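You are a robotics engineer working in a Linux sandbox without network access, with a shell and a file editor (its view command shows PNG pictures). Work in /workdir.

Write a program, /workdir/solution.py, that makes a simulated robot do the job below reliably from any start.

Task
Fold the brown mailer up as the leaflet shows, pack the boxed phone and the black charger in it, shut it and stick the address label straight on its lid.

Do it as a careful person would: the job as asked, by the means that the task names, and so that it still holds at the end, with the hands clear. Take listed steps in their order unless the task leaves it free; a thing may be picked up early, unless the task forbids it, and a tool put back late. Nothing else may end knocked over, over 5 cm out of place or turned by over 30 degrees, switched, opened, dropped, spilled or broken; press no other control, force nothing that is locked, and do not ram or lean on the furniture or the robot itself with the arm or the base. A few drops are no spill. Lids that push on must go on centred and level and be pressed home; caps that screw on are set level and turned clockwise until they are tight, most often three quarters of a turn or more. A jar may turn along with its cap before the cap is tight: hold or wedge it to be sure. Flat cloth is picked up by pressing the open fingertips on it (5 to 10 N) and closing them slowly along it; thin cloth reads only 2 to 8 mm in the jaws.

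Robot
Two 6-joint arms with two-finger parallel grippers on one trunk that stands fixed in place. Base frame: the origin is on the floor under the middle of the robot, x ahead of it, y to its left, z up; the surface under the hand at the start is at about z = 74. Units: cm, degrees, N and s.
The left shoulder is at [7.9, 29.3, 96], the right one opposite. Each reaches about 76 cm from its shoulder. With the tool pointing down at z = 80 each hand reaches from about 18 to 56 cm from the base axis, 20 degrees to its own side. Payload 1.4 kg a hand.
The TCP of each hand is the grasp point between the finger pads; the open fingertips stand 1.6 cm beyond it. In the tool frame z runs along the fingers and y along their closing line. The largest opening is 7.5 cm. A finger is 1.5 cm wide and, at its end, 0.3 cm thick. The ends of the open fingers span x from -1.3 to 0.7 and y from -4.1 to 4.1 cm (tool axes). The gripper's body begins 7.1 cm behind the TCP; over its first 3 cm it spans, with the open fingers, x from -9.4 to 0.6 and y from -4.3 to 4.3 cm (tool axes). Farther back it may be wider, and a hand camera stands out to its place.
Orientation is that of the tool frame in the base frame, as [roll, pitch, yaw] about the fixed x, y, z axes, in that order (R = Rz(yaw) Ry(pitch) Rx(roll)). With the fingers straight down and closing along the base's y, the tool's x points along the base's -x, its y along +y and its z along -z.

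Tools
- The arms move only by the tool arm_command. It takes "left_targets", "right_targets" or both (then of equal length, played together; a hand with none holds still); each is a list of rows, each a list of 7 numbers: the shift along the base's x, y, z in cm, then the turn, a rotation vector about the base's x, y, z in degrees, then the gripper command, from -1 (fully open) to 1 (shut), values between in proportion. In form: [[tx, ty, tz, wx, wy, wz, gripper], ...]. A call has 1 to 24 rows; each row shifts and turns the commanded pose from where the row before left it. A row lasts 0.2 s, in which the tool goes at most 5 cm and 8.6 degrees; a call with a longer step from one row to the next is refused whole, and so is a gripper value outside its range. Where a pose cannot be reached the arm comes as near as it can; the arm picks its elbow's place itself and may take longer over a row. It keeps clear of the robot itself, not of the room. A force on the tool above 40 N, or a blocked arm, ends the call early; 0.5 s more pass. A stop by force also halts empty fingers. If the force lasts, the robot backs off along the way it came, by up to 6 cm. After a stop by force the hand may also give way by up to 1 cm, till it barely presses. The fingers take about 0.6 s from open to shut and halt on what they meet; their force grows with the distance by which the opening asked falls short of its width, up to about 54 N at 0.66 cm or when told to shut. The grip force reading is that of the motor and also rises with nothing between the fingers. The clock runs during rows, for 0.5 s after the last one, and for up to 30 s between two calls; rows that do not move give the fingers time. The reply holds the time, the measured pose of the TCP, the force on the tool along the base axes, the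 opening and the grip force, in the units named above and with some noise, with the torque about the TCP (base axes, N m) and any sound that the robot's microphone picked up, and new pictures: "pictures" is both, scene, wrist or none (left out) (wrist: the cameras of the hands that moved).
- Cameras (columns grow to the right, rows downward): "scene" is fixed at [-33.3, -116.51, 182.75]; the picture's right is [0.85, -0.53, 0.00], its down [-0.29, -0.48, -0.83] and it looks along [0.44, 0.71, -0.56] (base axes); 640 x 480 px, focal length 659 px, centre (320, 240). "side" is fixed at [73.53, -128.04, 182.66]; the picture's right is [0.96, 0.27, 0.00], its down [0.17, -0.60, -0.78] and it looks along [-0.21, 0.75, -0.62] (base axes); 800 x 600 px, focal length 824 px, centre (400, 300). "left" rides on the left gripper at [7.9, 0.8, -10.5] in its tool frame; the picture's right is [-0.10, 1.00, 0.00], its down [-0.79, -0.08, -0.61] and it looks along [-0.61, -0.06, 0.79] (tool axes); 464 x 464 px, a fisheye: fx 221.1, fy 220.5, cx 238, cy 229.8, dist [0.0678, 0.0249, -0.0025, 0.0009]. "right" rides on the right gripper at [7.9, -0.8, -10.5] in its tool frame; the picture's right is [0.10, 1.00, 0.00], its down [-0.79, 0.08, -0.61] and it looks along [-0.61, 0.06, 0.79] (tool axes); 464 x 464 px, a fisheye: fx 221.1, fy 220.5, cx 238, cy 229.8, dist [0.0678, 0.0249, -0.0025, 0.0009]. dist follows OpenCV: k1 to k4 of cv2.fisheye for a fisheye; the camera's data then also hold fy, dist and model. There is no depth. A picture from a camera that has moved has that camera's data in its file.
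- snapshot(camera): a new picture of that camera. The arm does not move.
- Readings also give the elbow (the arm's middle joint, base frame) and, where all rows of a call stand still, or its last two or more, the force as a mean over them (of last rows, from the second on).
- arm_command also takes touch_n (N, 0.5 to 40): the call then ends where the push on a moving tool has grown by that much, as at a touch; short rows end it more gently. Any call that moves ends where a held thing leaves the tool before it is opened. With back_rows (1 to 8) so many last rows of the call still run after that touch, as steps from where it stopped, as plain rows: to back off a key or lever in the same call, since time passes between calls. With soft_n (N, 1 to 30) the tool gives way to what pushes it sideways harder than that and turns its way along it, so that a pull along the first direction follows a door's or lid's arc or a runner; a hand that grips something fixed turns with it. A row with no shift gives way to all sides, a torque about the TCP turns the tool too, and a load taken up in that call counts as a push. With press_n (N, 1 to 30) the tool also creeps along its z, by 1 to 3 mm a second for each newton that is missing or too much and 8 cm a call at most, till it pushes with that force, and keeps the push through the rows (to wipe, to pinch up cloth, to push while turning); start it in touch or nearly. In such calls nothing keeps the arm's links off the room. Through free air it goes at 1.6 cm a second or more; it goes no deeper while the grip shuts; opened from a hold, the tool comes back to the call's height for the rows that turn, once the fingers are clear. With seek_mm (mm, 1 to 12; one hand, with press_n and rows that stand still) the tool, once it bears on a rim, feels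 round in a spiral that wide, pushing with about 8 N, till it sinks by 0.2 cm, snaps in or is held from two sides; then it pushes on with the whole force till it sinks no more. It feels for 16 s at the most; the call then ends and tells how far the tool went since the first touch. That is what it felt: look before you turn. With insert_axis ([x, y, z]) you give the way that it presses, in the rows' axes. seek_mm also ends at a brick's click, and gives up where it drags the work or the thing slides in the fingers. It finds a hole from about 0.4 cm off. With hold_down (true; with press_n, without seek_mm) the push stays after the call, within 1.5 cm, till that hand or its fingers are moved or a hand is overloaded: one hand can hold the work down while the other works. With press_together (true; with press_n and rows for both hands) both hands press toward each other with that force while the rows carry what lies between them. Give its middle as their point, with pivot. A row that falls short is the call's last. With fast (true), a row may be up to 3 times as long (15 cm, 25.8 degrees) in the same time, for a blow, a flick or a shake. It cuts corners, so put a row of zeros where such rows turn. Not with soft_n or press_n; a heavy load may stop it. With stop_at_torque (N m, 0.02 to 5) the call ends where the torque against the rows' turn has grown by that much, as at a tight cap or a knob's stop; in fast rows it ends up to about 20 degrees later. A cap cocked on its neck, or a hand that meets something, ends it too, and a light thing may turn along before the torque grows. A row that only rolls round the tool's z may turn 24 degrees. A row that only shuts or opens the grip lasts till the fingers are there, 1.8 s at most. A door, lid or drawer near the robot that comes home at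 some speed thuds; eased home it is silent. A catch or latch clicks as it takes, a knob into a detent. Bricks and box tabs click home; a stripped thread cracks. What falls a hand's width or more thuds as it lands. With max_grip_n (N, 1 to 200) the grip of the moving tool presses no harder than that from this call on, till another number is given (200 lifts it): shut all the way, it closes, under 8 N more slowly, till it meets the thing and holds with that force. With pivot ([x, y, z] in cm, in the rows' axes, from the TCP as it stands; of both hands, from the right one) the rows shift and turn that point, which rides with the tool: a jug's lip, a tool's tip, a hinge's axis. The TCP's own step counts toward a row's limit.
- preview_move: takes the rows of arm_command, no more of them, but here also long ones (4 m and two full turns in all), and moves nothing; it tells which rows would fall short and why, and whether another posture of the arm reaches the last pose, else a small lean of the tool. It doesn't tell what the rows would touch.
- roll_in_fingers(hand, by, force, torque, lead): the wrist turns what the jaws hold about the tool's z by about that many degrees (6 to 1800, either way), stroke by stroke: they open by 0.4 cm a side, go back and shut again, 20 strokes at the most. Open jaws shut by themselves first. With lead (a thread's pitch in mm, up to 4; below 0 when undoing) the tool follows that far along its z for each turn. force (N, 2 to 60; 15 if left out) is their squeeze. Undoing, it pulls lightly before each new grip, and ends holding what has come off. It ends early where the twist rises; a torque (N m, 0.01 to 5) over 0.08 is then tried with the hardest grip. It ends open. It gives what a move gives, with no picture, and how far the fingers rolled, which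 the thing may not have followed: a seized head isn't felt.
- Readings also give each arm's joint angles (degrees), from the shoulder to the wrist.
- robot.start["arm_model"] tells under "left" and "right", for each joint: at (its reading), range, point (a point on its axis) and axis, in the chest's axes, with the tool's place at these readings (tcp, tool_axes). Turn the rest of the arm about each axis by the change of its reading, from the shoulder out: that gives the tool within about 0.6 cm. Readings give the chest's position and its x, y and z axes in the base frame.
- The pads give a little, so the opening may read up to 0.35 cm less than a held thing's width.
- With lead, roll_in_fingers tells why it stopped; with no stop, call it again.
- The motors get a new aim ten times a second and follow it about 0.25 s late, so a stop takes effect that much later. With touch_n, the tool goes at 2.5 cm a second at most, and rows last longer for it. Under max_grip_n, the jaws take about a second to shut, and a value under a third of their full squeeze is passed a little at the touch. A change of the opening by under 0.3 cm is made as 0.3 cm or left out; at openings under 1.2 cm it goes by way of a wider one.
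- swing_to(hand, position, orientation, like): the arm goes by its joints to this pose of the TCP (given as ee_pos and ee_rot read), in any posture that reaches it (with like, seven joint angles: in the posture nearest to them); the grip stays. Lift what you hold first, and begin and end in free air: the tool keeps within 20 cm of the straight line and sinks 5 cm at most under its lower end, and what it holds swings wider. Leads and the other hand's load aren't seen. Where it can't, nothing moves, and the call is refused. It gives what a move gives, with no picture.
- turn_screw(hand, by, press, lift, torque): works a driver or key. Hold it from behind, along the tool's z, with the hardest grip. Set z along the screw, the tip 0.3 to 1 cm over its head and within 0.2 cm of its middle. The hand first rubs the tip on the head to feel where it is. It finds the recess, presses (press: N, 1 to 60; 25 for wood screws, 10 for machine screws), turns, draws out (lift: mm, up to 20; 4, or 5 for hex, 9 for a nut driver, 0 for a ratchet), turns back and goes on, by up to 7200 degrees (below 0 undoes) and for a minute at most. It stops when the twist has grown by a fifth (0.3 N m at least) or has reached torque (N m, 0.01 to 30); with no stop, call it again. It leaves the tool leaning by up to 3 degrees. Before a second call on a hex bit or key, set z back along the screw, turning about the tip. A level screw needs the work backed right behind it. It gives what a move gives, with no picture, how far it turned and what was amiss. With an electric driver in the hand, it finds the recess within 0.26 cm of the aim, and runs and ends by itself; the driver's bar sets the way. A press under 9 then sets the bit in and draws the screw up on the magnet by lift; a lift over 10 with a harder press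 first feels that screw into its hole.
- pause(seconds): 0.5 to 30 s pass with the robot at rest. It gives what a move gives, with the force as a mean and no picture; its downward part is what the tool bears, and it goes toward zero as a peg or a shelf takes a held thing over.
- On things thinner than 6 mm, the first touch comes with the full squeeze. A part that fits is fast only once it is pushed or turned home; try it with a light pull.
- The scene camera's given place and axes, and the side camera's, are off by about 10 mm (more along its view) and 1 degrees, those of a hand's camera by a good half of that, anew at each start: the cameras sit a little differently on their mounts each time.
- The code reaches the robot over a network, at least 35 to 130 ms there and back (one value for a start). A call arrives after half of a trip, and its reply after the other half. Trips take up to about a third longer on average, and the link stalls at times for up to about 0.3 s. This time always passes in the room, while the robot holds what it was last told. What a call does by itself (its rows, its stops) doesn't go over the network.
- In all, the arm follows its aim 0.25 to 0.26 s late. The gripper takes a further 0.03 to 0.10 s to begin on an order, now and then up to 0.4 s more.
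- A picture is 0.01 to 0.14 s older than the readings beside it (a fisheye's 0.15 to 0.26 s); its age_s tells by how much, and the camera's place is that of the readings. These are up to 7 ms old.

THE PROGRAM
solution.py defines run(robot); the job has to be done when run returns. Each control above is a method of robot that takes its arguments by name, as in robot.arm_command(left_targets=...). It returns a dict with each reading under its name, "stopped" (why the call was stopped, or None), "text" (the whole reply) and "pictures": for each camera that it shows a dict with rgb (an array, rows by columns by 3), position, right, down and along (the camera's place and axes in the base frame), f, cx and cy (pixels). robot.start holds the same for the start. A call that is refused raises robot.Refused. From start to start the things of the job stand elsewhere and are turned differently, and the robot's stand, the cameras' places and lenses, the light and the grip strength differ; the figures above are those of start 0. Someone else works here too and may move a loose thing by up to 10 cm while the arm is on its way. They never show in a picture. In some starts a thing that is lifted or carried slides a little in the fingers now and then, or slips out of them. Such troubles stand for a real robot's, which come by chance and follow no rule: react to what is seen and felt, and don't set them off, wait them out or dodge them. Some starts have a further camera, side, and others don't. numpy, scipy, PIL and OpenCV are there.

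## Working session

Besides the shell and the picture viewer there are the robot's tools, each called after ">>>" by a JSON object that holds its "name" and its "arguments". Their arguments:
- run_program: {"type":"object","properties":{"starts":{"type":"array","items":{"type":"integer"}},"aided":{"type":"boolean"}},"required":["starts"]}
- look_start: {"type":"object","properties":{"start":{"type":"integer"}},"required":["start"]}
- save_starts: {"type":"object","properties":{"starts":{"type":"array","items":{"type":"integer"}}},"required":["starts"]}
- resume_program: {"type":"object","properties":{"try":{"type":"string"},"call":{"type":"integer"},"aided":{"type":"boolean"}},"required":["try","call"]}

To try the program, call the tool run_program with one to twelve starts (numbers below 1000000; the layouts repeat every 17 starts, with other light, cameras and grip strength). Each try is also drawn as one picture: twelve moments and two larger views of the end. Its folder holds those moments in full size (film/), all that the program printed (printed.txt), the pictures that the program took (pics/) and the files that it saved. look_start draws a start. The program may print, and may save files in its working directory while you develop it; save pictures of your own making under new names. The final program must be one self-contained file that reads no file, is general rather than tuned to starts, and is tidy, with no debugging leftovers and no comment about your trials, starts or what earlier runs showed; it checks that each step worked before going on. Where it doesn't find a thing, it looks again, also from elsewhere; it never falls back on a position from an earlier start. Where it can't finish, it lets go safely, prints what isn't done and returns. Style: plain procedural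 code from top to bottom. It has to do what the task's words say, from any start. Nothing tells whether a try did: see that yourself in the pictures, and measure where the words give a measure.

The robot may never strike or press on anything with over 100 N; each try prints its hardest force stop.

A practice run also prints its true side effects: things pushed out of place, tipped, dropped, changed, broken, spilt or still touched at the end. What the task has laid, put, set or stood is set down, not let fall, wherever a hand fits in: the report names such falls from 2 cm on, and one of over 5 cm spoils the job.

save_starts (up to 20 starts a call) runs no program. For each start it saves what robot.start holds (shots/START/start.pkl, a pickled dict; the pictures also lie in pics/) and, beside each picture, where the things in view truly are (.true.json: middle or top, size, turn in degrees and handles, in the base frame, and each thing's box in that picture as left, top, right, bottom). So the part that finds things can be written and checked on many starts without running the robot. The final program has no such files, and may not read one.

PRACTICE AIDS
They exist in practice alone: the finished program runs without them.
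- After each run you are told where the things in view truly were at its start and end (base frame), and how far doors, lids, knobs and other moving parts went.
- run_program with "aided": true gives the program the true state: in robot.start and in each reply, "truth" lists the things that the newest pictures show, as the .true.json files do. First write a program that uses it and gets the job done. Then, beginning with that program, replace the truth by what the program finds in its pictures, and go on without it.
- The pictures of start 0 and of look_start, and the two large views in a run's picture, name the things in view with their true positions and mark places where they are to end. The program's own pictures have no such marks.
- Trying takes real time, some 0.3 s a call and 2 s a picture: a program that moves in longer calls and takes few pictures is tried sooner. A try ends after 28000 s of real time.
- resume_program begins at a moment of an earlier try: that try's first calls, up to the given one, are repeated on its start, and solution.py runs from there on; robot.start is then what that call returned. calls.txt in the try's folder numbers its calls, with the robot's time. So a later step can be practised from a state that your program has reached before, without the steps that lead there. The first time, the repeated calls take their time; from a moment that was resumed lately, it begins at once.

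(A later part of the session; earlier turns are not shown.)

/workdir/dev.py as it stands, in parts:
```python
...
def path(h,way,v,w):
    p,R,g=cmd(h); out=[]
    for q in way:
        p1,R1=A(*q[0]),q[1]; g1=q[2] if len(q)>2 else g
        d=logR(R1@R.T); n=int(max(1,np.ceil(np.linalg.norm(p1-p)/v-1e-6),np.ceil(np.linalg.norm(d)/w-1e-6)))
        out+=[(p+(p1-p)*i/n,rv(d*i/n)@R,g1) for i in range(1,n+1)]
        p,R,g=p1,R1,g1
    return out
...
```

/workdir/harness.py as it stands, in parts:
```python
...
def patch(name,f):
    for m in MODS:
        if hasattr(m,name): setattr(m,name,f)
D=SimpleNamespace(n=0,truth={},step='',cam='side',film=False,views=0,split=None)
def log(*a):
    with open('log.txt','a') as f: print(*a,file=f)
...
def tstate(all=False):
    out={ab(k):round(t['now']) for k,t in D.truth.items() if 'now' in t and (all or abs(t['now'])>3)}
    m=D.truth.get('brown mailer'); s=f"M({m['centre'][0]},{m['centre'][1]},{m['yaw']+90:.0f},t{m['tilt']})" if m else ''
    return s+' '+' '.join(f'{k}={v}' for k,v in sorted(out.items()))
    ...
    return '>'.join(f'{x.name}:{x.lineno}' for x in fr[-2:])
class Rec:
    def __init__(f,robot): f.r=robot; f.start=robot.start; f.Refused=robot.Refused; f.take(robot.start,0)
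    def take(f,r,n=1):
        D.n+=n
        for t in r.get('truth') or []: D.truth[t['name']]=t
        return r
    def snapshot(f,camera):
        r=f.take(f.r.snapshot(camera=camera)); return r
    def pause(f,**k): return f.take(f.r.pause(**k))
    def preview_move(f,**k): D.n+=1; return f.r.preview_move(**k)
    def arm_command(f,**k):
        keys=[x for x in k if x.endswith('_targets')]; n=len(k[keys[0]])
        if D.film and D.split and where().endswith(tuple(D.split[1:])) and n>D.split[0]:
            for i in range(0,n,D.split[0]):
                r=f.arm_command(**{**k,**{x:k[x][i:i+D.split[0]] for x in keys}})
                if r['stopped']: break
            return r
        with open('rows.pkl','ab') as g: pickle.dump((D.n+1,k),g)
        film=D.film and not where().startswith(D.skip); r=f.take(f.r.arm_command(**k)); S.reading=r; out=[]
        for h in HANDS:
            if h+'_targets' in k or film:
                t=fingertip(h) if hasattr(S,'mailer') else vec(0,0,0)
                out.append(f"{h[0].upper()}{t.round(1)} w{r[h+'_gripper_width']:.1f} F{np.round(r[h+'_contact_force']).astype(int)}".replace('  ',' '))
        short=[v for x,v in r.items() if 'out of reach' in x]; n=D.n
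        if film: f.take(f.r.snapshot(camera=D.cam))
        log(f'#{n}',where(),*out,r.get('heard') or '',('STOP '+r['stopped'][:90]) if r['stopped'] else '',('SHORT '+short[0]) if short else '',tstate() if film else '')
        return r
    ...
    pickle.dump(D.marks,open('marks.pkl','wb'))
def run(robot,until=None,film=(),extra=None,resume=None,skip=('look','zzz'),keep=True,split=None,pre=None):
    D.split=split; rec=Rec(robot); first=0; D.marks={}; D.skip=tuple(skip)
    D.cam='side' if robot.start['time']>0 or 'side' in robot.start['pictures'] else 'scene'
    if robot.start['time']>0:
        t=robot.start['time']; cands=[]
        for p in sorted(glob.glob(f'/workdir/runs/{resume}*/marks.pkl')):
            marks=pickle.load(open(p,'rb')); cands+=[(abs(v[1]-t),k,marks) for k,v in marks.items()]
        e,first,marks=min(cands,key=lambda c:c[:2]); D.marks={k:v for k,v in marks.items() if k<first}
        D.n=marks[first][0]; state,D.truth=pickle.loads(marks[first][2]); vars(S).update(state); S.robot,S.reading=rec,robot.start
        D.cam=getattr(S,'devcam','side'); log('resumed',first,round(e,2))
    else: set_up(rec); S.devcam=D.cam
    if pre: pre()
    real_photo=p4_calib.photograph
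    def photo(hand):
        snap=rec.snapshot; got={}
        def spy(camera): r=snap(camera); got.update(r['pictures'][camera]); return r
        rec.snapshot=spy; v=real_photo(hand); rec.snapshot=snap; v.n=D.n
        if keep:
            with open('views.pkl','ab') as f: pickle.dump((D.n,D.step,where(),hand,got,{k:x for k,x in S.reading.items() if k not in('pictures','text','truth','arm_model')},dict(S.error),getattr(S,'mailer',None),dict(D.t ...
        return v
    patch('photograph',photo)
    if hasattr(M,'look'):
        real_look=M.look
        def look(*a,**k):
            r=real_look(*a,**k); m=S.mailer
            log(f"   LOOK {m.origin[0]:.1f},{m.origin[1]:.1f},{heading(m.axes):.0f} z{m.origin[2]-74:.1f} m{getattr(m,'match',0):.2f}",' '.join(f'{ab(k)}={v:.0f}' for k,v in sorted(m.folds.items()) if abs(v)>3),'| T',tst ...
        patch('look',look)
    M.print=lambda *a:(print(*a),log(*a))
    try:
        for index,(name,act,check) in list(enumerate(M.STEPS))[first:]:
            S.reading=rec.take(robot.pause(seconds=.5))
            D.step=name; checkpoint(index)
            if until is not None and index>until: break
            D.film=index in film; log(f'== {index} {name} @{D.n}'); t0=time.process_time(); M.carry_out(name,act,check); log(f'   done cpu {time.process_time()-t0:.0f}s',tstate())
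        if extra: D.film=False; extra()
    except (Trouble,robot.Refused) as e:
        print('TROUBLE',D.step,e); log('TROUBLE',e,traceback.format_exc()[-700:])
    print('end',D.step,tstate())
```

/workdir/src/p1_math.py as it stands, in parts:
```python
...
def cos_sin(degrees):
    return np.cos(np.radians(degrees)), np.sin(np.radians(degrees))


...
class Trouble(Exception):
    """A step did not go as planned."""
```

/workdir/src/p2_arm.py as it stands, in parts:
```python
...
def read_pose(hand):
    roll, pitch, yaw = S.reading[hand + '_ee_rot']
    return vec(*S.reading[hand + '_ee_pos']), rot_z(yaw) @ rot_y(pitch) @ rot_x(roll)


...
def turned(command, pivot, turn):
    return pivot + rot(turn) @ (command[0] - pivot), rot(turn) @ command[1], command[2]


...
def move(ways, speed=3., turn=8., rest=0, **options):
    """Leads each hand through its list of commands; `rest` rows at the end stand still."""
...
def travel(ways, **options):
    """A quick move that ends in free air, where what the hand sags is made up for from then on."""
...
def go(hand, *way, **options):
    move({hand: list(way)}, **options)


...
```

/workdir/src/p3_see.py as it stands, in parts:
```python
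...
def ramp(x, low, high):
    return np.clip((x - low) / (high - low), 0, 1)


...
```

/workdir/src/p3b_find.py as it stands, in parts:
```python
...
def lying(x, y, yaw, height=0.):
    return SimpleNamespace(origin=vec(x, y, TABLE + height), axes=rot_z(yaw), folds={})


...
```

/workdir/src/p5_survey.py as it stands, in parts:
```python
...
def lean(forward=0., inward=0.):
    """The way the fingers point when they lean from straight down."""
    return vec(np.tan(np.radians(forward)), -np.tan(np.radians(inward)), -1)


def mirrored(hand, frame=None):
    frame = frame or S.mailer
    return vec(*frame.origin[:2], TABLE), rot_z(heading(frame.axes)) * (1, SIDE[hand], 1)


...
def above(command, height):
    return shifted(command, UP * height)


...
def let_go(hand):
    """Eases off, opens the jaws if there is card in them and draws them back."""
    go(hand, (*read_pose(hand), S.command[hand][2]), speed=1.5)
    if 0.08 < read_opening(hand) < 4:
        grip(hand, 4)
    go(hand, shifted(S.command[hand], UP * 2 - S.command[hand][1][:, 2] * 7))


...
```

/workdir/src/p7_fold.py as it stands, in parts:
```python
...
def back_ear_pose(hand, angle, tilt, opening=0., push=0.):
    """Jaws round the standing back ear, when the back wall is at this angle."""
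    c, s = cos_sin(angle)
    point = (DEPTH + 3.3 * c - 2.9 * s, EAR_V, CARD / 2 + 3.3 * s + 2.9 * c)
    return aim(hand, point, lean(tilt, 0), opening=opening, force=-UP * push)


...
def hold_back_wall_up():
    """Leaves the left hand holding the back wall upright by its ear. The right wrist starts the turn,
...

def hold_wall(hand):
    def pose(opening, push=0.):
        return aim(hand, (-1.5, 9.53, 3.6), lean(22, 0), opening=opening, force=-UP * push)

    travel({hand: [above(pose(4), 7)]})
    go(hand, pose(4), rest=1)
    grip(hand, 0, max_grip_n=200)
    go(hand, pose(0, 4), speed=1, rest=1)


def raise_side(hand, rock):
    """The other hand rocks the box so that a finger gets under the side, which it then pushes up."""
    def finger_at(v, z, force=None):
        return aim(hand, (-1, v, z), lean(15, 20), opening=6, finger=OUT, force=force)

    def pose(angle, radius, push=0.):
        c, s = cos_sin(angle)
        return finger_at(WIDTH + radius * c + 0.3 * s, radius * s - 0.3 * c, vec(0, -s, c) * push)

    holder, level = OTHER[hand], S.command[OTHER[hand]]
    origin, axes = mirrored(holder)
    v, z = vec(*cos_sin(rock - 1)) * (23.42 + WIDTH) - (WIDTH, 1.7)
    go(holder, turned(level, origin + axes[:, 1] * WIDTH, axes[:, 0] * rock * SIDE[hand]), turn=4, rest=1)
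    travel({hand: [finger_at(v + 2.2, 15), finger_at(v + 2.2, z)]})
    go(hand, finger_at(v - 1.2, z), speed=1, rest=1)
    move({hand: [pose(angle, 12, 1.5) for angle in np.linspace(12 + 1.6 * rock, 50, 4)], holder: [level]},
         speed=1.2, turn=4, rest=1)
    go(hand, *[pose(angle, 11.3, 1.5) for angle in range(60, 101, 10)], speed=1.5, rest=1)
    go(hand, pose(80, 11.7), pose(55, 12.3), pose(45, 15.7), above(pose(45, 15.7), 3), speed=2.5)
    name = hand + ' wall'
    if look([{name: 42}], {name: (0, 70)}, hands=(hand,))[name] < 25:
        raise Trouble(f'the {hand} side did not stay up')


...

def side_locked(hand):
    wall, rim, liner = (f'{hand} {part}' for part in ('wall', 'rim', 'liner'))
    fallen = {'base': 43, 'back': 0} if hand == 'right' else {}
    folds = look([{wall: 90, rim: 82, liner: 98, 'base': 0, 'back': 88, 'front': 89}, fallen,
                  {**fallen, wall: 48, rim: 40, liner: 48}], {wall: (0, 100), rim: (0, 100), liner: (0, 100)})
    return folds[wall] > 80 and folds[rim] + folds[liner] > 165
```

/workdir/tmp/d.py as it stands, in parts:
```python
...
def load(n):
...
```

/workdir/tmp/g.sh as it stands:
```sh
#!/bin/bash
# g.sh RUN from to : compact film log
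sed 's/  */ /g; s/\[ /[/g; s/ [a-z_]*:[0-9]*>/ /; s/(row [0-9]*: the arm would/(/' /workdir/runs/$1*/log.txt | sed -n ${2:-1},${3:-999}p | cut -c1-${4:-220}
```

```bash
cd /workdir; tmp/g.sh 091 7
```

```text
#365 take_back_ear:49 L[5.2 9.8 11.6] w4.5 F[-3 2 0] R[5.3 9.5 4.4] w0.2 F[1 0 6] M(33.7,-1.9,-7,t0) bw=51 fw=78 lbe=92 lfe=98 rbe=90 rfe=82
#367 take_back_ear:50 L[5.2 9.7 4.4] w4.5 F[-1 1 1] R[5.3 9.5 4.4] w0.2 F[0 -1 4] M(33.7,-1.9,-7,t0) bw=51 fw=78 lbe=92 lfe=98 rbe=90 rfe=82
#369 take_back_ear:51 L[5.2 9.8 4.4] w0.2 F[-2 1 1] R[5.3 9.5 4.4] w0.2 F[1 1 5] M(33.7,-1.9,-7,t0) bw=51 fw=78 lbe=91 lfe=98 rbe=90 rfe=82
#371 hold_back_wall_up:177 L[4.8 10.1 4.4] w0.2 F[-6 4 2] R[4.6 9.4 4.4] w0.2 F[-4 1 7] M(36.9,-3.0,-2,t0) bw=51 fw=78 lbe=92 lfe=98 rbe=88 rfe=82
#373 let_go:48 L[4.8 10.1 4.4] w0.2 F[-4 3 2] R[4.6 9.3 4.4] w0.2 F[0 1 3] M(36.9,-3.0,-2,t0) bw=51 fw=78 lbe=92 lfe=98 rbe=88 rfe=82
#375 let_go:50 L[4.8 10.1 4.4] w0.2 F[-2 2 2] R[4.6 9.3 4.4] w4.0 F[0 1 1] M(36.9,-3.0,-2,t0) bw=50 fw=78 lbe=92 lfe=98 rbe=88 rfe=82
#377 let_go:51 L[4.8 10.1 4.4] w0.2 F[-2 2 1] R[-0.4 9.2 10.8] w4.0 F[3 1 -1] M(36.9,-3.0,-2,t0) bw=50 fw=78 lbe=92 lfe=98 rbe=88 rfe=82
#379 turn_back_wall:58 L[2.5 9.7 3.3] w0.2 F[-1 1 6] R[-0.4 9.2 10.8] w4.0 F[2 1 -2] M(37.1,-3.1,-3,t0) bw=88 fw=78 lbe=93 lfe=98 rbe=88 rfe=82
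#381 rise:43 R[-0.6 9.3 13.2] w4.0 F[0 0 -3] 
#382 look:60 L[2.5 9.7 3.3] w0.2 F[0 0 5] R[-3.4 17.2 18.9] w0.0 F[-2 0 -1] M(37.1,-3.1,-3,t0) bw=88 fw=78 lbe=93 lfe=98 rbe=88 rfe=82
 LOOK 37.7,-3.1,-3 z-0.0 m0.69 bk=89 fw=77 lbe=88 lfe=101 rbe=88 rfe=82 | T M(37.1,-3.1,-3,t0) bw=88 fw=78 lbe=93 lfe=98 rbe=88 rfe=82
#385 raise_side:206 L[2.3 10.1 3.3] w0.2 F[-1 0 4] R[-2. 17.7 18.9] w0.0 F[-2 1 -1] M(37.1,-3.0,-3,t7) bw=89 fw=78 lbe=92 lfe=98 low=7 rbe=88 rfe=82
#387 raise_side:207 L[2.3 10.1 3.3] w0.2 F[-1 0 3] R[-0.8 22.6 4.3] w6.0 F[-1 0 1] M(37.1,-3.0,-3,t7) bw=89 fw=78 lbe=92 lfe=98 low=7 rbe=88 rfe=82
#389 raise_side:208 L[2.3 10.1 3.3] w0.2 F[0 -1 3] R[-0.9 19.7 3.8] w6.0 F[0 -4 0] M(37.1,-3.0,-3,t7) bw=89 fw=78 lbe=92 lfe=98 low=7 rbe=88 rfe=82
#391 raise_side:209 L[2.1 9.9 3.3] w0.2 F[-1 3 2] R[-1.3 15. 9.6] w6.0 F[0 -2 0] M(36.9,-2.6,-4,t0) bw=89 fw=78 lbe=94 lfe=98 rbe=88 rfe=82 riw=9 row=38 rwt=10
#393 raise_side:211 L[2.2 10.5 3.3] w0.2 F[-2 6 5] R[0.4 7.2 12.5] w5.9 F[-1 -10 3] M(37.7,-2.2,0,t1) bw=89 fw=78 lbe=94 lfe=98 rbe=88 rfe=86 riw=6 row=77 rwt=10
#395 raise_side:212 L[2.1 10.2 3.3] w0.2 F[-1 2 3] R[-1.1 18.5 14.2] w6.0 F[-2 0 -2] M(37.1,-2.2,-3,t0) bw=89 fw=78 lbe=95 lfe=98 rbe=88 rfe=86 row=77 rwt=10
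#397 rise:43 R[-1. 18.5 14.2] w6.0 F[0 -1 0] 
#398 look:60 L[2.1 10.2 3.3] w0.2 F[0 4 3] R[-3.1 16.9 19. ] w0.0 F[-1 0 0] M(37.1,-2.3,-3,t0) bw=89 fw=78 lbe=95 lfe=98 rbe=88 rfe=86 row=77 rwt=10
 LOOK 37.3,-2.3,-3 z-0.0 m0.72 bk=87 fw=79 lbe=94 lfe=99 rbe=89 rfe=86 rw=38 | T M(37.1,-2.3,-3,t0) bw=89 fw=78 lbe=95 lfe=98 rbe=88 rfe=86 row=77 rwt=10
#401 roll_side:229 L[2.6 9.3 3.3] w0.2 F[-1 3 3] R[-1.5 21.2 6.7] w2.0 F[0 0 0] M(37.1,-2.4,-3,t0) bw=89 fw=78 lbe=95 lfe=98 rbe=88 rfe=86 row=32 rwt=3
#403 roll_side:230 L[2.7 9.3 3.3] w0.2 F[0 4 3] R[-1.8 7.7 5.7] w6.0 F[-3 -2 8] M(36.9,-2.2,-4,t0) bw=89 fw=78 lbe=96 lfe=98 rbe=89 rfe=88 row=86
#405 roll_side:232 L[2.9 9.3 3.4] w0.2 F[1 3 1] R[-1.4 8. 4.8] w3.7 F[-3 -4 15] M(37.0,-2.2,-5,t1) bw=89 fw=78 lbe=97 lfe=98 rbe=95 rfe=91 riw=7 row=90 rwt=15
#407 roll_side:233 L[3. 9.2 3.4] w0.2 F[1 3 2] R[-1.4 8. 4.6] w3.6 F[-3 -4 27] M(37.1,-2.2,-5,t1) bw=89 fw=78 lbe=97 lfe=98 rbe=98 rfe=91 riw=8 row=91 rwt=21
#409 roll_side:234 L[3. 9.2 3.5] w0.2 F[1 3 1] R[-1.3 8.1 4.6] w3.6 F[-4 -1 29] M(37.1,-2.2,-6,t1) bw=89 fw=78 lbe=97 lfe=98 rbe=98 rfe=91 riw=8 row=91 rwt=20
#411 roll_side:236 L[2.9 9.3 3.4] w0.2 F[0 2 2] R[-1.1 8.2 4.4] w3.8 F[-6 -2 26] M(37.0,-2.1,-5,t0) bw=89 fw=78 lbe=96 lfe=98 rbe=93 rfe=91 riw=14 row=88 rwt=20
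#413 roll_side:239 L[2.8 9.2 3.4] w0.2 F[1 2 2] R[-1.4 8.1 4.5] w3.8 F[-1 -1 8] M(37.0,-2.2,-5,t0) bw=89 fw=78 lbe=97 lfe=98 rbe=93 rfe=91 riw=14 row=89 rwt=20
#415 roll_side:239 L[2.8 9.2 3.4] w0.2 F[1 2 2] R[-1.5 8.2 4.4] w3.8 F[-2 0 16] M(37.0,-2.2,-5,t0) bw=89 fw=78 lbe=96 lfe=98 rbe=93 rfe=91 riw=14 row=89 rwt=21
#417 roll_side:239 L[2.9 9.3 3.4] w0.2 F[0 3 3] R[-2.3 11.4 2.9] w3.9 F[2 -4 16] M(36.9,-2.0,-7,t0) bw=89 fw=78 lbe=98 lfe=98 rbe=92 rfe=80 riw=14 row=57 rwt=62
#419 roll_side:239 L[2.9 9.3 3.4] w0.2 F[0 3 1] R[-2.4 11.5 2.8] w3.9 F[2 -4 20] M(36.9,-2.0,-7,t0) bw=89 fw=78 lbe=98 lfe=98 rbe=92 rfe=79 riw=14 row=56 rwt=64
#421 let_go:48 L[2.9 9.3 3.4] w0.2 F[-1 3 2] R[-2. 11.6 2.9] w3.9 F[-3 -1 5] M(36.9,-2.0,-7,t0) bw=89 fw=78 lbe=98 lfe=98 rbe=92 rfe=79 riw=13 row=56 rwt=64
#423 let_go:50 L[2.8 9.2 3.3] w0.2 F[-1 3 3] R[-2.2 11.6 2.9] w4.0 F[-1 -1 2] M(36.8,-2.1,-6,t0) bw=89 fw=78 lbe=98 lfe=98 rbe=92 rfe=79 riw=13 row=56 rwt=65
#425 let_go:51 L[2.7 9. 3.3] w0.2 F[-1 2 4] R[-4.8 10.6 10.4] w3.9 F[0 0 -1] M(36.4,-2.2,-8,t0) bw=89 fw=78 lbe=98 lfe=98 rbe=92 rfe=81 riw=3 row=58 rwt=36
#427 let_go:48 L[2.8 9.1 3.4] w0.2 F[1 -2 1] R[-4.8 10.6 10.4] w3.9 F[0 0 -1] M(36.4,-2.2,-8,t0) bw=89 fw=78 lbe=98 lfe=98 rbe=92 rfe=81 riw=3 row=58 rwt=36
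#429 let_go:50 L[2.8 9.1 3.4] w4.0 F[0 -1 0] R[-4.8 10.6 10.4] w3.9 F[0 -1 -2] M(36.4,-2.1,-8,t0) bw=43 fw=74 lbe=92 lfe=98 rbe=92 rfe=81 riw=3 row=58 rwt=36
#431 let_go:51 L[-1.5 9. 10.3] w4.0 F[2 -3 -1] R[-4.8 10.6 10.4] w3.9 F[1 -1 -1] M(36.3,-2.1,-8,t0) bw=43 fw=74 lbe=92 lfe=98 rbe=92 rfe=81 riw=3 row=58 rwt=36
#433 rise:43 L[-1.5 9.4 13.4] w4.0 F[-1 1 -2] R[-4.9 10.8 13.2] w3.9 F[2 2 -2] 
#434 look:60 L[-2.8 17.3 19. ] w0.0 F[-2 2 -1] R[-3.3 16.9 18.3] w1.6 F[3 1 1] M(36.3,-2.1,-8,t0) bw=43 fw=74 lbe=92 lfe=98 rbe=92 rfe=81 riw=3 row=50 rwt=35
 LOOK 36.7,-2.0,-7 z-0.0 m0.65 bk=43 fw=78 lbe=91 lfe=100 rbe=94 rfe=78 rw=69 | T M(36.3,-2.1,-8,t0) bw=43 fw=74 lbe=92 lfe=98 rbe=92 rfe=81 riw=3 row=50 rwt=35
#438 take_back_ear:49 L[-3.5 16.8 19. ] w0.0 F[-2 1 -1] R[5.4 9.7 11.5] w4.5 F[-2 -1 0] M(36.3,-2.1,-8,t0) bw=43 fw=74 lbe=92 lfe=98 rbe=92 rfe=81 riw=3 row=50 rwt=35
#440 take_back_ear:50 L[-3.4 16.8 19. ] w0.0 F[-2 1 0] R[5.5 9.4 5. ] w4.5 F[-1 -1 0] M(36.3,-2.1,-8,t0) bw=43 fw=74 lbe=92 lfe=98 rbe=92 rfe=81 riw=3 row=50 rwt=35
#442 take_back_ear:51 L[-3.4 16.8 19. ] w0.0 F[-3 1 0] R[5.5 9.4 4.9] w0.2 F[0 0 1] M(36.3,-2.0,-8,t0) bw=43 fw=74 lbe=92 lfe=98 rbe=91 rfe=81 riw=3 row=50 rwt=35
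#444 turn_back_wall:58 L[-3.4 16.8 19. ] w0.0 F[-2 1 0] R[5.1 9.4 4.8] w0.2 F[2 1 6] M(36.4,-1.9,-8,t0) bw=48 fw=74 lbe=92 lfe=98 rbe=90 rfe=81 riw=3 row=50 rwt=35
#446 take_back_ear:49 L[5.2 9.6 11.3] w4.5 F[-5 3 -1] R[5.1 9.4 4.8] w0.2 F[3 1 6] M(36.4,-1.9,-8,t0) bw=48 fw=74 lbe=92 lfe=98 rbe=90 rfe=81 riw=3 row=50 rwt=35
#448 take_back_ear:50 L[5.5 9.5 4.8] w4.5 F[-4 2 0] R[5.1 9.4 4.8] w0.2 F[2 1 5] M(36.4,-1.9,-8,t0) bw=48 fw=74 lbe=92 lfe=98 rbe=90 rfe=81 riw=3 row=50 rwt=35
#450 take_back_ear:51 L[5.5 9.7 4.8] w0.2 F[-1 1 1] R[5.1 9.5 4.8] w0.2 F[2 0 6] M(36.4,-2.0,-8,t0) bw=48 fw=74 lbe=91 lfe=98 rbe=90 rfe=81 riw=3 row=49 rwt=35
#452 hold_back_wall_up:177 L[5.3 10. 4.7] w0.2 F[-4 3 4] R[4.5 9.2 4.8] w0.2 F[-4 0 4] M(37.3,-2.8,-3,t0) bw=48 fw=74 lbe=92 lfe=98 rbe=89 rfe=81 riw=3 row=49 rwt=35
#454 let_go:48 L[5.3 10. 4.7] w0.2 F[-3 3 2] R[4.5 9.1 5. ] w0.2 F[-3 -1 0] M(37.3,-2.8,-3,t0) bw=48 fw=74 lbe=93 lfe=98 rbe=89 rfe=81 riw=3 row=49 rwt=35
#456 let_go:50 L[5.3 10. 4.7] w0.2 F[-3 2 2] R[4.7 9.1 5. ] w4.0 F[-3 -2 1] M(37.3,-2.8,-2,t0) bw=48 fw=74 lbe=92 lfe=98 rbe=89 rfe=81 riw=3 row=49 rwt=35
#458 let_go:51 L[5.3 10. 4.7] w0.2 F[-3 2 2] R[4.5 9. 13.1] w4.0 F[1 0 -1] M(37.3,-2.8,-2,t0) bw=48 fw=74 lbe=92 lfe=98 rbe=89 rfe=81 riw=3 row=49 rwt=35
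#460 turn_back_wall:58 L[2.7 9.9 3.7] w0.2 F[0 0 8] R[4.2 9.2 13.1] w4.0 F[0 0 0] M(37.8,-3.2,-1,t0) bw=85 fw=74 l=-22 lbe=91 lfe=98 rbe=89 rfe=81 riw=3 row=49 rwt=35
#462 rise:43 R[3.9 9.2 14. ] w4.0 F[-4 -1 -1] 
#463 look:60 L[2.8 9.8 3.7] w0.2 F[0 0 6] R[-2.4 16.9 18.8] w0.0 F[0 1 0] M(38.2,-3.5,1,t0) bw=85 fw=75 l=-6 lbe=89 lfe=98 rbe=89 rfe=81 riw=3 row=49 rwt=35
 LOOK 38.5,-3.6,1 z0.0 m0.65 bk=81 fw=77 lbe=88 lfe=98 rbe=89 rfe=82 rw=68 | T M(38.2,-3.5,1,t0) bw=85 fw=75 l=-6 lbe=89 lfe=98 rbe=89 rfe=81 riw=3 row=49 rwt=35
#466 raise_side:206 L[2.5 10.4 3.6] w0.2 F[-4 1 8] R[-3.4 16.8 18.7] w0.0 F[2 1 1] M(38.2,-3.4,1,t7) bw=86 fw=75 l=-6 lbe=88 lfe=98 low=7 rbe=89 rfe=81 riw=3 row=49 rwt=35
#468 raise_side:207 L[2.5 10.4 3.6] w0.2 F[-1 0 4] R[-0.9 22.6 4.6] w6.0 F[0 0 2] M(38.3,-3.5,2,t7) bw=86 fw=75 l=-6 lbe=88 lfe=98 low=7 rbe=89 rfe=81 riw=3 row=48 rwt=35
#470 raise_side:208 L[2.5 10.4 3.6] w0.2 F[-1 0 4] R[-0.8 19.1 4.2] w6.0 F[0 -1 1] M(38.3,-3.5,2,t7) bw=86 fw=75 l=-6 lbe=88 lfe=98 low=7 rbe=89 rfe=81 riw=3 row=48 rwt=35
#472 raise_side:209 L[2.5 9.8 3.7] w0.2 F[-1 3 4] R[-1.3 14.4 9.8] w6.0 F[0 -1 -1] M(38.3,-3.5,2,t0) bw=86 fw=75 l=-6 lbe=89 lfe=98 rbe=89 rfe=81 riw=3 row=66 rwt=35
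#474 raise_side:211 L[2.5 9.8 3.7] w0.2 F[0 2 4] R[-1.4 5. 12.2] w6.0 F[-2 -1 0] M(38.3,-3.5,1,t0) bw=86 fw=75 l=-6 lbe=89 lfe=98 rbe=89 rfe=86 riw=4 row=66 rwt=40
#476 raise_side:212 L[2.5 9.8 3.7] w0.2 F[-2 2 4] R[-1.4 18.3 14.4] w6.0 F[0 0 -1] M(38.3,-3.5,1,t0) bw=86 fw=75 l=-6 lbe=89 lfe=98 rbe=89 rfe=86 row=66 rwt=35
#478 rise:43 R[-1.4 18.3 14.4] w6.0 F[2 1 0] 
#479 look:60 L[2.5 9.8 3.7] w0.2 F[-1 3 5] R[-3. 16.9 19. ] w0.0 F[0 0 -1] M(38.3,-3.5,1,t0) bw=86 fw=75 l=-6 lbe=89 lfe=98 rbe=89 rfe=86 row=66 rwt=35
 LOOK 38.8,-3.4,2 z-0.1 m0.65 bk=82 fw=74 lbe=85 lfe=101 rbe=88 rfe=87 rw=68 | T M(38.3,-3.5,1,t0) bw=86 fw=75 l=-6 lbe=89 lfe=98 rbe=89 rfe=86 row=66 rwt=35
#482 roll_side:229 L[2.3 9.6 3.7] w0.2 F[-2 2 4] R[-1.6 21.5 6.9] w2.0 F[0 0 1] M(38.3,-3.5,1,t0) bw=86 fw=75 l=-6 lbe=89 lfe=98 rbe=89 rfe=86 row=49 rwt=35
#484 roll_side:230 L[2.3 9.6 3.7] w0.2 F[-1 3 4] R[-1.9 8. 4.8] w6.0 F[-1 -2 2] M(38.2,-3.5,1,t0) bw=86 fw=75 l=-6 lbe=89 lfe=98 rbe=91 rfe=100 riw=29 row=90 rwt=70
#486 roll_side:232 L[2.3 9.6 3.7] w0.2 F[-2 1 4] R[-1.6 8.3 3.5] w3.4 F[-2 -2 3] M(38.2,-3.4,1,t0) bw=86 fw=75 l=-6 lbe=90 lfe=98 rbe=92 rfe=93 riw=87 row=90 rwt=57
#488 roll_side:233 L[2.3 9.6 3.7] w0.2 F[-1 3 4] R[-1.2 8.3 2. ] w3.1 F[-3 -2 6] M(38.2,-3.4,1,t0) bw=86 fw=75 l=-6 lbe=90 lfe=98 rbe=92 rfe=90 riw=104 row=89 rwt=52
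#490 roll_side:234 L[2.3 9.7 3.7] w0.2 F[-1 2 4] R[-1.1 9.4 1.9] w0.8 F[-1 -1 8] M(38.2,-3.3,1,t0) bw=86 fw=75 l=-6 lbe=90 lfe=98 rbe=90 rfe=90 riw=124 row=90 rwt=56
#492 roll_side:236 L[2.3 9.7 3.7] w0.2 F[-1 3 4] R[-1.1 9.4 1.9] w1.0 F[-1 -1 8] M(38.2,-3.3,1,t0) bw=86 fw=76 l=-6 lbe=90 lfe=98 rbe=90 rfe=90 riw=122 row=90 rwt=56
#494 roll_side:239 L[2.3 9.7 3.7] w0.2 F[-2 2 4] R[-1.2 9.4 1.8] w1.0 F[-2 -1 10] M(38.2,-3.3,1,t0) bw=86 fw=77 l=-6 lbe=90 lfe=98 rbe=90 rfe=90 riw=122 row=90 rwt=56
#496 roll_side:239 L[2.3 9.7 3.7] w0.2 F[0 2 3] R[-1.3 9.4 1.7] w0.9 F[-2 -1 18] M(38.2,-3.3,1,t0) bw=86 fw=78 l=-6 lbe=90 lfe=98 rbe=90 rfe=90 riw=122 row=90 rwt=56
#498 roll_side:239 L[2.3 9.7 3.7] w0.2 F[-1 2 4] R[-1.5 9.5 0.9] w0.9 F[1 1 16] M(38.2,-3.3,1,t0) bw=86 fw=78 l=-6 lbe=90 lfe=98 rbe=90 rfe=90 riw=122 row=90 rwt=58
#500 roll_side:239 L[2.3 9.7 3.7] w0.2 F[-1 2 4] R[-1.7 9.7 0.4] w0.9 F[2 0 19] M(38.2,-3.3,1,t0) bw=86 fw=78 l=-6 lbe=90 lfe=98 rbe=90 rfe=90 riw=122 row=90 rwt=58
#502 let_go:48 L[2.3 9.7 3.7] w0.2 F[-2 2 6] R[-1.1 9.4 0.6] w0.9 F[-2 1 0] M(38.2,-3.3,1,t0) bw=86 fw=78 l=-6 lbe=90 lfe=98 rbe=90 rfe=90 riw=121 row=90 rwt=58
#504 let_go:50 L[2.3 9.7 3.7] w0.2 F[-1 2 5] R[-1. 9.2 0.6] w4.0 F[0 0 0] M(38.3,-3.3,1,t0) bw=86 fw=79 l=-6 lbe=90 lfe=98 rbe=90 rfe=89 riw=111 row=90 rwt=51
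#506 let_go:51 L[2.3 9.5 3.7] w0.2 F[0 0 4] R[-4.3 9.5 8.1] w4.0 F[-1 -2 -1] M(38.0,-3.4,-1,t0) bw=86 fw=79 l=-6 lbe=91 lfe=98 rbe=90 rfe=86 riw=73 row=54 rwt=38
#508 let_go:48 L[2.4 9.5 3.7] w0.2 F[-2 1 1] R[-4.3 9.5 8.2] w4.0 F[0 0 -1] M(38.0,-3.4,-1,t0) bw=86 fw=79 l=-6 lbe=91 lfe=98 rbe=90 rfe=86 riw=72 row=52 rwt=38
#510 let_go:50 L[2.4 9.6 3.7] w4.0 F[0 0 1] R[-4.3 9.5 8.2] w4.0 F[0 -1 -1] M(37.9,-3.4,-1,t7) bw=42 fw=79 l=-6 lbe=91 lfe=98 rbe=90 rfe=86 riw=72 row=50 rwt=38
#512 let_go:51 L[-2.2 9.5 10.8] w4.0 F[2 -2 -1] R[-4.3 9.5 8.2] w4.0 F[1 0 -1] M(37.9,-3.4,-1,t7) bw=42 fw=79 l=-6 lbe=91 lfe=98 rbe=90 rfe=86 riw=72 row=50 rwt=38
#514 rise:43 L[-2.2 9.8 13.3] w4.0 F[0 0 -2] R[-4.5 9.5 13.3] w4.0 F[0 -1 -2] 
#515 look:60 L[-2.9 17. 18.9] w0.0 F[-2 1 0] R[-3.1 17.2 18.7] w1.5 F[-1 0 0] M(38.3,-3.4,0,t23) bw=42 fw=79 l=-6 lbe=91 lfe=98 rbe=90 rfe=86 riw=72 row=50 rwt=38
#519 look:60 L[-5.6 19.7 22. ] w0.0 F[2 -2 0] R[-5.6 20. 21.7] w0.1 F[1 1 1] M(38.3,-3.4,0,t23) bw=42 fw=79 l=-6 lbe=91 lfe=98 rbe=90 rfe=86 riw=72 row=50 rwt=38
#523 look:60 L[-0.1 19.3 21.1] w0.0 F[-2 0 -1] R[-0.2 19.2 20.8] w0.1 F[-2 0 -2] M(38.3,-3.4,0,t23) bw=42 fw=79 l=-6 lbe=91 lfe=98 rbe=90 rfe=86 riw=72 row=50 rwt=38
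TROUBLE the mailer was not found s',tstate())
 ~~~~~~~~~~~^^^^^^^^^^^^^^^^
 File "/workdir/src/p9_main.py", line 55, in carry_out
 if check():
 ~~~~~^^
 File "/workdir/src/p7_fold.py", line 257, in side_locked
 folds = look([{wall: 90, rim: 82, liner: 98, 'base': 0, 'back': 88, 'front': 89}, fallen,
 {**fallen, wall: 48, rim: 40, liner: 48}], {wall: (0, 100), rim: (0, 100), liner: (0, 100)})
 File "/workdir/harness.py", line 77, in look
 r=real_look(*a,**k); m=S.mailer
 File "/workdir/src/p6_handle.py", line 65, in look
 raise Trouble('the mailer was not found')
p1_math.Trouble: the mailer was not found
```

```bash
cd /workdir; python - <<'E'
s=open('harness.py').read()
s=s.replace('''    def snapshot(f,camera):
        r=''','''    def small(f):
        with open('small.pkl','ab') as g: pickle.dump((D.n,{k:v for k,v in vars(S).items() if k not in BIG},tstate()),g)
    def snapshot(f,camera):
        r=''')
s=s.replace("        with open('rows.pkl','ab') as g:","        f.small()\n        with open('rows.pkl','ab') as g:")
s=s.replace("class Rec:","BIG=('robot','reading','sightings','wood','mat','zone','free','arm','mount','places')\nclass Rec:")
s=s.replace("split=None,pre=None):","split=None,pre=None,at=None,lead=None,start=None):")
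s=s.replace('''        D.n=marks[first][0];''','''        if at:
            first=max(k for k,v in marks.items() if v[0]<=at); D.marks={k:v for k,v in marks.items() if k<=first}
        D.n=marks[first][0];''')
s=s.replace('''        D.cam=getattr(S,'devcam','side');''','''        if at:
            D.n=at; g=open(os.path.dirname(p)+'/small.pkl','rb')
            while 1:
                n,small,_=pickle.load(g)
                if n>=at: break
            vars(S).update(small); log('at',n); first=first+1 if start is None else start
        D.cam=getattr(S,'devcam','side');''')
s=s.replace('''    try:
        for index,''','''    try:
        if lead: D.film=bool(film); lead()
        for index,''')
s=s.replace("log('TROUBLE',e,traceback.format_exc()[-700:])","log('TROUBLE',e,'|'.join(f'{x.name}:{x.lineno}' for x in traceback.extract_tb(e.__traceback__)))")
s=s.replace("r=real_look(*a,**k); m=S.mailer","t0=time.process_time(); r=real_look(*a,**k); m=S.mailer")
s=s.replace("""m{getattr(m,'match',0):.2f}",""","""m{getattr(m,'match',0):.2f} {time.process_time()-t0:.0f}s",""")
s=s.replace("""        if film: f.take(f.r.snapshot(camera=D.cam))""","""        if film: f.take(f.r.snapshot(camera=D.cam))
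        if film and D.also: f.take(f.r.snapshot(camera=D.also))""").replace("split=None)\ndef log","split=None,also=None)\ndef log")
s=s.replace("""    if pre: pre()""","""    if pre: pre()
    if getattr(D,'strict',True) and robot.start['time']>0: patch('back_off',lambda:(_ for _ in ()).throw(Trouble('strict')))""")
open('harness.py','w').write(s)

p='src/p7_fold.py'; s=open(p).read()
a=s.index('def raise_side'); b=s.index('def side_locked')
s=s[:a]+'''def side_pose(hand, v, z, tilt, opening, force=None):
    """The inner fingertip on a point over the middle of a side, the fingers leaning inward."""
    return aim(hand, (-1.5, v, z), lean(22 / cos_sin(tilt)[0] ** 0.8, tilt), FRONT, opening, IN, force)


def raise_side(hand, rock):
    """The other hand rocks the box so that the fingertips get under the side, which they then push up."""
    def pose(angle, radius, tilt, opening):
        c, s = cos_sin(angle)
        return side_pose(hand, WIDTH + radius * c, radius * s, tilt, opening, vec(0, -s, c))

    holder, level = OTHER[hand], S.command[OTHER[hand]]
    origin, axes = mirrored(holder)
    v, z = vec(*cos_sin(rock - 2)) * (23.42 + WIDTH) - (WIDTH, 1.9)
    go(holder, turned(level, origin + axes[:, 1] * WIDTH, axes[:, 0] * rock * SIDE[hand]), turn=4, rest=1)
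    travel({hand: [side_pose(hand, v + 2.5, 15, 35, 0), side_pose(hand, v + 2.5, z, 35, 0)]})
    go(hand, side_pose(hand, v - 1.5, z, 35, 0), speed=1.2, rest=1)
    move({hand: [pose(angle, 11.3, 40, 0) for angle in np.linspace(5 + 2 * rock, 48, 4)], holder: [level]},
         speed=1.2, turn=4, rest=1)
    go(hand, pose(58, 11.3, 48, 3.5), pose(74, 10.9, 52, 6), speed=1.2)


def roll_side(hand):
    """Rolls the side's outer half in over the ears till its tabs click in. The inner finger slides away
    from the fold as it goes, which pulls the narrow rim over, while the outer one backs the wall."""
    def pose(angle, radius, tilt, push, pull=0.):
        c, s = cos_sin(angle)
        v, z = 9.5 + radius * c + 0.45 * s, 6.65 + radius * s - 0.45 * c
        return side_pose(hand, v, z, tilt, min(7, (10.2 - v) / cos_sin(tilt)[0] + 5 * ramp(angle, 150, 100)),
                         vec(0, -s, c) * push + vec(0, c, s) * pull)

    def astride(v, z, opening, push=0.):
        return aim(hand, (-1.5, v, z), lean(22, 0), opening=opening, force=-UP * push)

    go(hand, pose(100, 4.3, 55, 2), pose(120, 3.8, 55, 3), pose(135, 3.3, 52, 3), pose(150, 3, 46, 3.5),
       pose(165, 3, 40, 3.5, 1), pose(180, 3.2, 32, 3.5, 2), speed=1.2, rest=1)
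    S.heard = ''
    go(hand, pose(195, 3.5, 24, 3, 2.5), pose(210, 3.9, 16, 2.5, 2.5), pose(225, 4.2, 10, 2, 2.5),
       pose(240, 4.5, 5, 1, 2.5), speed=0.8, rest=1, max_grip_n=200)
    go(hand, astride(9, 2, 2, 3), astride(9.3, 1.8, 1.5, 3), astride(9.5, 1.8, 0, 3), speed=0.3, rest=4)
    for squeeze, push in ((10, 12), (10, 20), (14, 26)):
        if S.heard.count('click') < 2:
            go(hand, astride(9.5, 1.8, 0, push), speed=1, rest=1, max_grip_n=squeeze)


def fold_side(hand):
    if hand == 'right':
        hold_back_wall_up()
        raise_side(hand, 9)
    else:
        hold_wall('right')
        raise_side(hand, 20)
    roll_side(hand)
    let_go(hand)
    let_go(OTHER[hand])


'''+s[b:]
open(p,'w').write(s)
E
sed -n 381,386p runs/091_start19/calls.txt | cut -c1-150; python dry.py 9 10 33.7,-2.1,-7 37,3,0 33,-8,5 40,-10,0
cat > solution.py <<'E'
import sys; sys.path.insert(0,'/workdir')
import harness, pickle
from harness import *
def pre():
    S.side_place=lying(38,-3.5,0); D.n=384
    m=lying(37.7,-3.1,-3); m.folds={'back':89,'front':77,'left back ear':88,'left front ear':101,'right back ear':88,'right front ear':82,'base':0}; S.mailer=m
    g=open('/workdir/runs/091_start19/rows.pkl','rb')
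    try:
        while 1:
            n,k=pickle.load(g)
    except EOFError: pass
    S.command['right']=(*read_pose('right'),0)
    old=S.mailer; S.mailer=lying(38,-3.5,0); S.command['left']=back_ear_pose('left',88,40,push=3); S.mailer=old
def lead():
    raise_side('right',9); roll_side('right'); raise Trouble('stop')
def run(robot): harness.run(robot, until=10, film=(9,10), resume='091_start19', pre=pre, lead=lead, split=(5,'roll_side:225','roll_side:222','roll_side:227'))
E
grep -n "go(hand, pose(100\|go(hand, pose(195\|go(hand, astride(9, " src/p7_fold.py
```

```text
381 485.4 s arm_command
382 487.4 s arm_command
383 487.6 s snapshot
384 487.7 s snapshot
385 489.7 s arm_command
386 489.9 s snapshot
33.7,-2.1,-7 
37,3,0 
33,-8,5 
40,-10,0 
228:    go(hand, pose(100, 4.3, 55, 2), pose(120, 3.8, 55, 3), pose(135, 3.3, 52, 3), pose(150, 3, 46, 3.5),
231:    go(hand, pose(195, 3.5, 24, 3, 2.5), pose(210, 3.9, 16, 2.5, 2.5), pose(225, 4.2, 10, 2, 2.5),
233:    go(hand, astride(9, 2, 2, 3), astride(9.3, 1.8, 1.5, 3), astride(9.5, 1.8, 0, 3), speed=0.3, rest=4)
```

```bash
cd /workdir; sed -i "s/split=(5,.*))/split=(5,'roll_side:228','roll_side:231','roll_side:233'))/" solution.py; tail -1 solution.py
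```

```text
def run(robot): harness.run(robot, until=10, film=(9,10), resume='091_start19', pre=pre, lead=lead, split=(5,'roll_side:228','roll_side:231','roll_side:233'))
```

>>> {"name": "resume_program", "arguments": {"try": "091_start19", "call": 384, "aided": true}}

```text
start 19: the program ran to its end; ended at 516 s after 32 calls; force stops 0; side effects: parcel left back ear is still touched; parcel right side is still touched; parcel right inner is still touched; picture: runs/092_start19/film.png
truly, at the start (base frame, cm): brown mailer middle [29.8, 4.7, 74.1], turned -93.0 degrees; boxed phone middle [43.1, -32.0, 74.8], turned 93.0 degrees; brown mailer inside top [30.2, 4.7, 74.3], turned -93.0 degrees; black charger middle [24.7, -30.6, 75.0], turned 38.0 degrees; address label middle [39.6, 27.2, 81.5], turned -55.0 degrees; brown mailer right inner wall middle [28.8, -15.5, 74.1], turned to 0.0 degrees (shut 90.0, open 0.0); brown mailer right wall top middle [29.0, -12.0, 74.1], turned to 0.0 degrees (shut 90.0, open 0.0); brown mailer right back ear middle [37.7, -7.6, 74.1], turned to 0.0 degrees (shut 90.0, open 0.0); brown mailer front wall middle [21.1, 5.1, 74.1], turned to 0.0 degrees (shut 90.0, open 0.0); brown mailer right outer wall middle [29.2, -8.4, 74.1], turned to -0.0 degrees (shut 90.0, open 0.0); brown mailer right lid wing middle [46.4, -7.2, 74.1], turned to 0.0 degrees (shut 90.0, open 0.0); brown mailer left front ear middle [21.8, 17.0, 74.1], turned to -0.0 degrees (shut 90.0, open 0.0); brown mailer left outer wall middle [30.4, 17.8, 74.1], turned to -0.0 degrees (shut 90.0, open 0.0); brown mailer back wall middle [38.4, 4.3, 74.1], turned to -0.0 degrees (shut 90.0, open 0.0); brown mailer right front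 ear middle [20.7, -6.8, 74.1], turned to -0.0 degrees (shut 90.0, open 0.0); brown mailer left wall top middle [30.5, 21.4, 74.1], turned to 0.0 degrees (shut 90.0, open 0.0)
truly, at the end (base frame, cm): brown mailer middle [37.2, -2.4, 74.2], turned -93.0 degrees; boxed phone middle [47.6, -31.1, 74.8], turned 0.0 degrees; brown mailer inside top [37.6, -2.5, 74.3], turned -93.0 degrees; black charger middle [36.0, -34.0, 75.0], turned 3.0 degrees; address label middle [39.6, 27.2, 81.5], turned -55.0 degrees; brown mailer right inner wall middle [36.6, -11.6, 77.8], turned to 116.7 degrees (shut 90.0, open 0.0); brown mailer right outer wall middle [36.6, -12.2, 77.4], turned to 90.3 degrees (shut 90.0, open 0.0); brown mailer left back ear middle [40.8, 6.6, 77.4], turned to 94.6 degrees (shut 90.0, open 0.0); brown mailer right front ear middle [33.1, -11.7, 77.6], turned to 89.9 degrees (shut 90.0, open 0.0); brown mailer right wall top middle [36.6, -11.9, 80.8], turned to 63.0 degrees (shut 90.0, open 0.0); brown mailer right back ear middle [39.7, -12.1, 77.3], turned to 89.8 degrees (shut 90.0, open 0.0); brown mailer left front ear middle [34.2, 6.9, 77.7], turned to 98.4 degrees (shut 90.0, open 0.0); brown mailer left outer wall middle [38.0, 10.6, 74.3], turned to 0.5 degrees (shut 90.0, open 0.0); brown mailer left lid wing middle [43.4, 8.3, 86.0], turned to 0.3 degrees (shut 90.0, open 0.0); brown mailer left wall top middle [38.2, 14.2, 74.3], turned to 0.5 degrees (shut 90.0, open 0.0); brown mailer back wall middle [42.6, -2.8, 77.4], turned to 88.9 degrees (shut 90.0, open 0.0)
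truly, parts that move: brown mailer right inner wall turns from 90 (shut) to 0 (open) degrees: 0 at the start, 0 to 117.2 on the way, 116.7 at the end; brown mailer right wall top turns from 90 (shut) to 0 (open) degrees: 0 at the start, 0 to 70.2 on the way, 63 at the end; brown mailer right back ear turns from 90 (shut) to 0 (open) degrees: 0 at the start, 0 to 90.8 on the way, 89.8 at the end; brown mailer front wall turns from 90 (shut) to 0 (open) degrees: 0 at the start, 0 to 79 on the way, 79 at the end; brown mailer right outer wall turns from 90 (shut) to 0 (open) degrees: -0 at the start, -0.7 to 90.4 on the way, 90.3 at the end; brown mailer right lid wing turns from 90 (shut) to 0 (open) degrees: 0 at the start, 0 to 0.5 on the way, 0.5 at the end; brown mailer left front ear turns from 90 (shut) to 0 (open) degrees: -0 at the start, -0 to 98.6 on the way, 98.4 at the end; brown mailer left outer wall turns from 90 (shut) to 0 (open) degrees: -0 at the start, -0 to 7 on the way, 0.5 at the end
TROUBLE  stop
end  M(37.2,-2.4,-3,t0) bw=89 fw=79 lbe=95 lfe=98 rbe=90 rfe=90 riw=117 row=90 rwt=63
```

```bash
cd /workdir; tmp/g.sh 092 1 | sed 's/ lbe=[0-9]* lfe=[0-9]*//'
```

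```text
resumed 9 26.1
#385 raise_side:208 L[2.3 10. 3.3] w0.2 F[1 -1 3] R[-2.1 17.7 18.9] w0.0 F[-1 0 0] M(37.1,-3.0,-3,t7) bw=89 fw=78 low=7 rbe=90 rfe=82
#387 raise_side:209 L[2.3 10. 3.3] w0.2 F[0 -1 3] R[-1.2 25.8 2.4] w0.0 F[0 1 1] M(37.1,-3.0,-3,t7) bw=89 fw=78 low=7 rbe=90 rfe=82
#389 raise_side:210 L[2.4 10.2 3.3] w0.2 F[1 -1 4] R[-1.3 22.4 1.6] w0.0 F[0 -4 0] M(37.2,-2.8,-3,t7) bw=89 fw=78 low=7 rbe=90 rfe=82
#391 raise_side:211 L[2.3 10.1 3.3] w0.2 F[0 4 3] R[-1.6 17.1 8.2] w0.0 F[-1 -2 0] M(37.1,-2.4,-4,t0) bw=89 fw=78 rbe=90 rfe=82 riw=9 row=40 rwt=10
#393 raise_side:213 L[2.3 10.1 3.3] w0.2 F[0 2 3] R[-1. 14.6 8.3] w6.0 F[0 -1 3] M(37.2,-2.4,-3,t0) bw=89 fw=78 rbe=90 rfe=83 riw=6 row=68 rwt=7
#395 roll_side:228 L[2.3 10. 3.3] w0.2 F[0 2 3] R[-1.5 9.7 7.5] w6.8 F[0 -3 3] M(37.1,-2.4,-3,t0) bw=89 fw=78 rbe=90 rfe=90 riw=11 row=90 rwt=14
#397 roll_side:228 L[2.3 10. 3.3] w0.2 F[2 3 3] R[-1.5 8. 5.6] w4.7 F[-2 -1 3] M(37.1,-2.4,-3,t0) bw=89 fw=78 rbe=90 rfe=92 riw=46 row=90 rwt=52
#399 roll_side:228 L[2.3 10. 3.3] w0.2 F[-1 3 2] R[-1.5 8. 5.6] w4.7 F[0 -1 2] M(37.1,-2.4,-3,t0) bw=89 fw=78 rbe=90 rfe=92 riw=45 row=90 rwt=52
#401 roll_side:231 L[2.3 10. 3.3] w0.2 F[0 2 2] R[-1.2 7.7 3.9] w4.0 F[-1 0 2] M(37.1,-2.4,-4,t0) bw=89 fw=79 rbe=90 rfe=94 riw=66 row=90 rwt=70
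#403 roll_side:231 L[2.3 10. 3.3] w0.2 F[-1 3 2] R[-1.2 7.8 3.1] w3.3 F[-2 -1 3] M(37.1,-2.5,-3,t0) bw=89 fw=79 rbe=90 rfe=89 riw=80 row=88 rwt=68
#405 roll_side:233 L[2.4 10.1 3.4] w0.2 F[1 0 0] R[-1.1 8.3 2.8] w2.1 F[0 0 0] STOP stopped in row 3 (right hand): the held thing left the tool; the commanded pose is now the M(37.2,-2.5,-3,t0) bw=89 fw=79 
#407 roll_side:233 L[2.4 10.1 3.4] w0.2 F[1 0 0] R[-1.1 8.9 2.6] w0.8 F[-1 0 9] M(37.2,-2.4,-4,t0) bw=89 fw=79 rbe=90 rfe=90 riw=117 row=90 rwt=63
#409 roll_side:233 L[2.4 10.1 3.4] w0.2 F[0 0 0] R[-1.1 8.9 2.6] w0.8 F[-2 -1 9] M(37.2,-2.4,-4,t0) bw=89 fw=79 rbe=90 rfe=90 riw=117 row=90 rwt=62
#411 roll_side:236 L[2.4 10.1 3.4] w0.2 F[0 1 0] R[-1.2 9. 2.5] w0.8 F[-3 0 18] M(37.2,-2.4,-3,t0) bw=89 fw=79 rbe=90 rfe=90 riw=117 row=90 rwt=63
#413 roll_side:236 L[2.4 10.1 3.4] w0.2 F[1 0 1] R[-1.6 9.3 2.1] w0.8 F[-2 1 26] M(37.2,-2.4,-3,t0) bw=89 fw=79 rbe=90 rfe=90 riw=117 row=90 rwt=63
#415 roll_side:236 L[2.4 10.1 3.4] w0.2 F[1 0 0] R[-1.8 9.5 1.9] w0.8 F[-4 0 31] M(37.2,-2.4,-3,t0) bw=89 fw=79 rbe=90 rfe=90 riw=117 row=90 rwt=63
TROUBLE stop run:96|lead:15
```

```bash
cd /workdir; python - <<'E'
p='src/p7_fold.py'; s=open(p).read()
s=s.replace('''def hold_wall(hand):''','''def square_front_wall():
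    """Pushes the front wall in till its ears stand on the base, so that the sides' rims fit over them."""
    def pose(gap, push=0.):
        return aim('right', (-DEPTH - gap, 5, 5), lean(-6, 28), OUT, force=vec(push, 0, 0))

    travel({'right': [above(pose(4), 7), pose(4)]})
    go('right', pose(1.5), pose(0.3, 2), pose(0, 4), speed=0.8, rest=1)
    go('right', pose(0.3), pose(3), above(pose(3), 6), speed=1.5)


def hold_wall(hand):''')
s=s.replace('''        hold_back_wall_up()
        raise_side''','''        hold_back_wall_up()
        square_front_wall()
        raise_side''')
s=s.replace("((10, 12), (10, 20), (14, 26))","((10, 12), (10, 20))")
open(p,'w').write(s)
E
python dry.py 9 9 33.7,-2.1,-7 37,3,0 33,-8,5 40,-10,0
sed -i "s/raise_side('right',9); roll_side('right'); raise Trouble('stop')/square_front_wall(); raise_side('right',9); roll_side('right'); let_go('right'); let_go('left'); side_locked('right')/; s/, split=(5.*))/, start=10, at=384)/" solution.py
python - <<'E'
s=open('/workdir/harness.py').read()
s=s.replace("""            D.n=at; g=open(os.path.dirname(p)+'/small.pkl','rb')
            while 1:""","""            D.n=at; small={}; n=0; g=os.path.exists(os.path.dirname(p)+'/small.pkl') and open(os.path.dirname(p)+'/small.pkl','rb')
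            while g:""")
open('/workdir/harness.py','w').write(s)
E
```

```text
33.7,-2.1,-7 
37,3,0 
33,-8,5 
40,-10,0 
```

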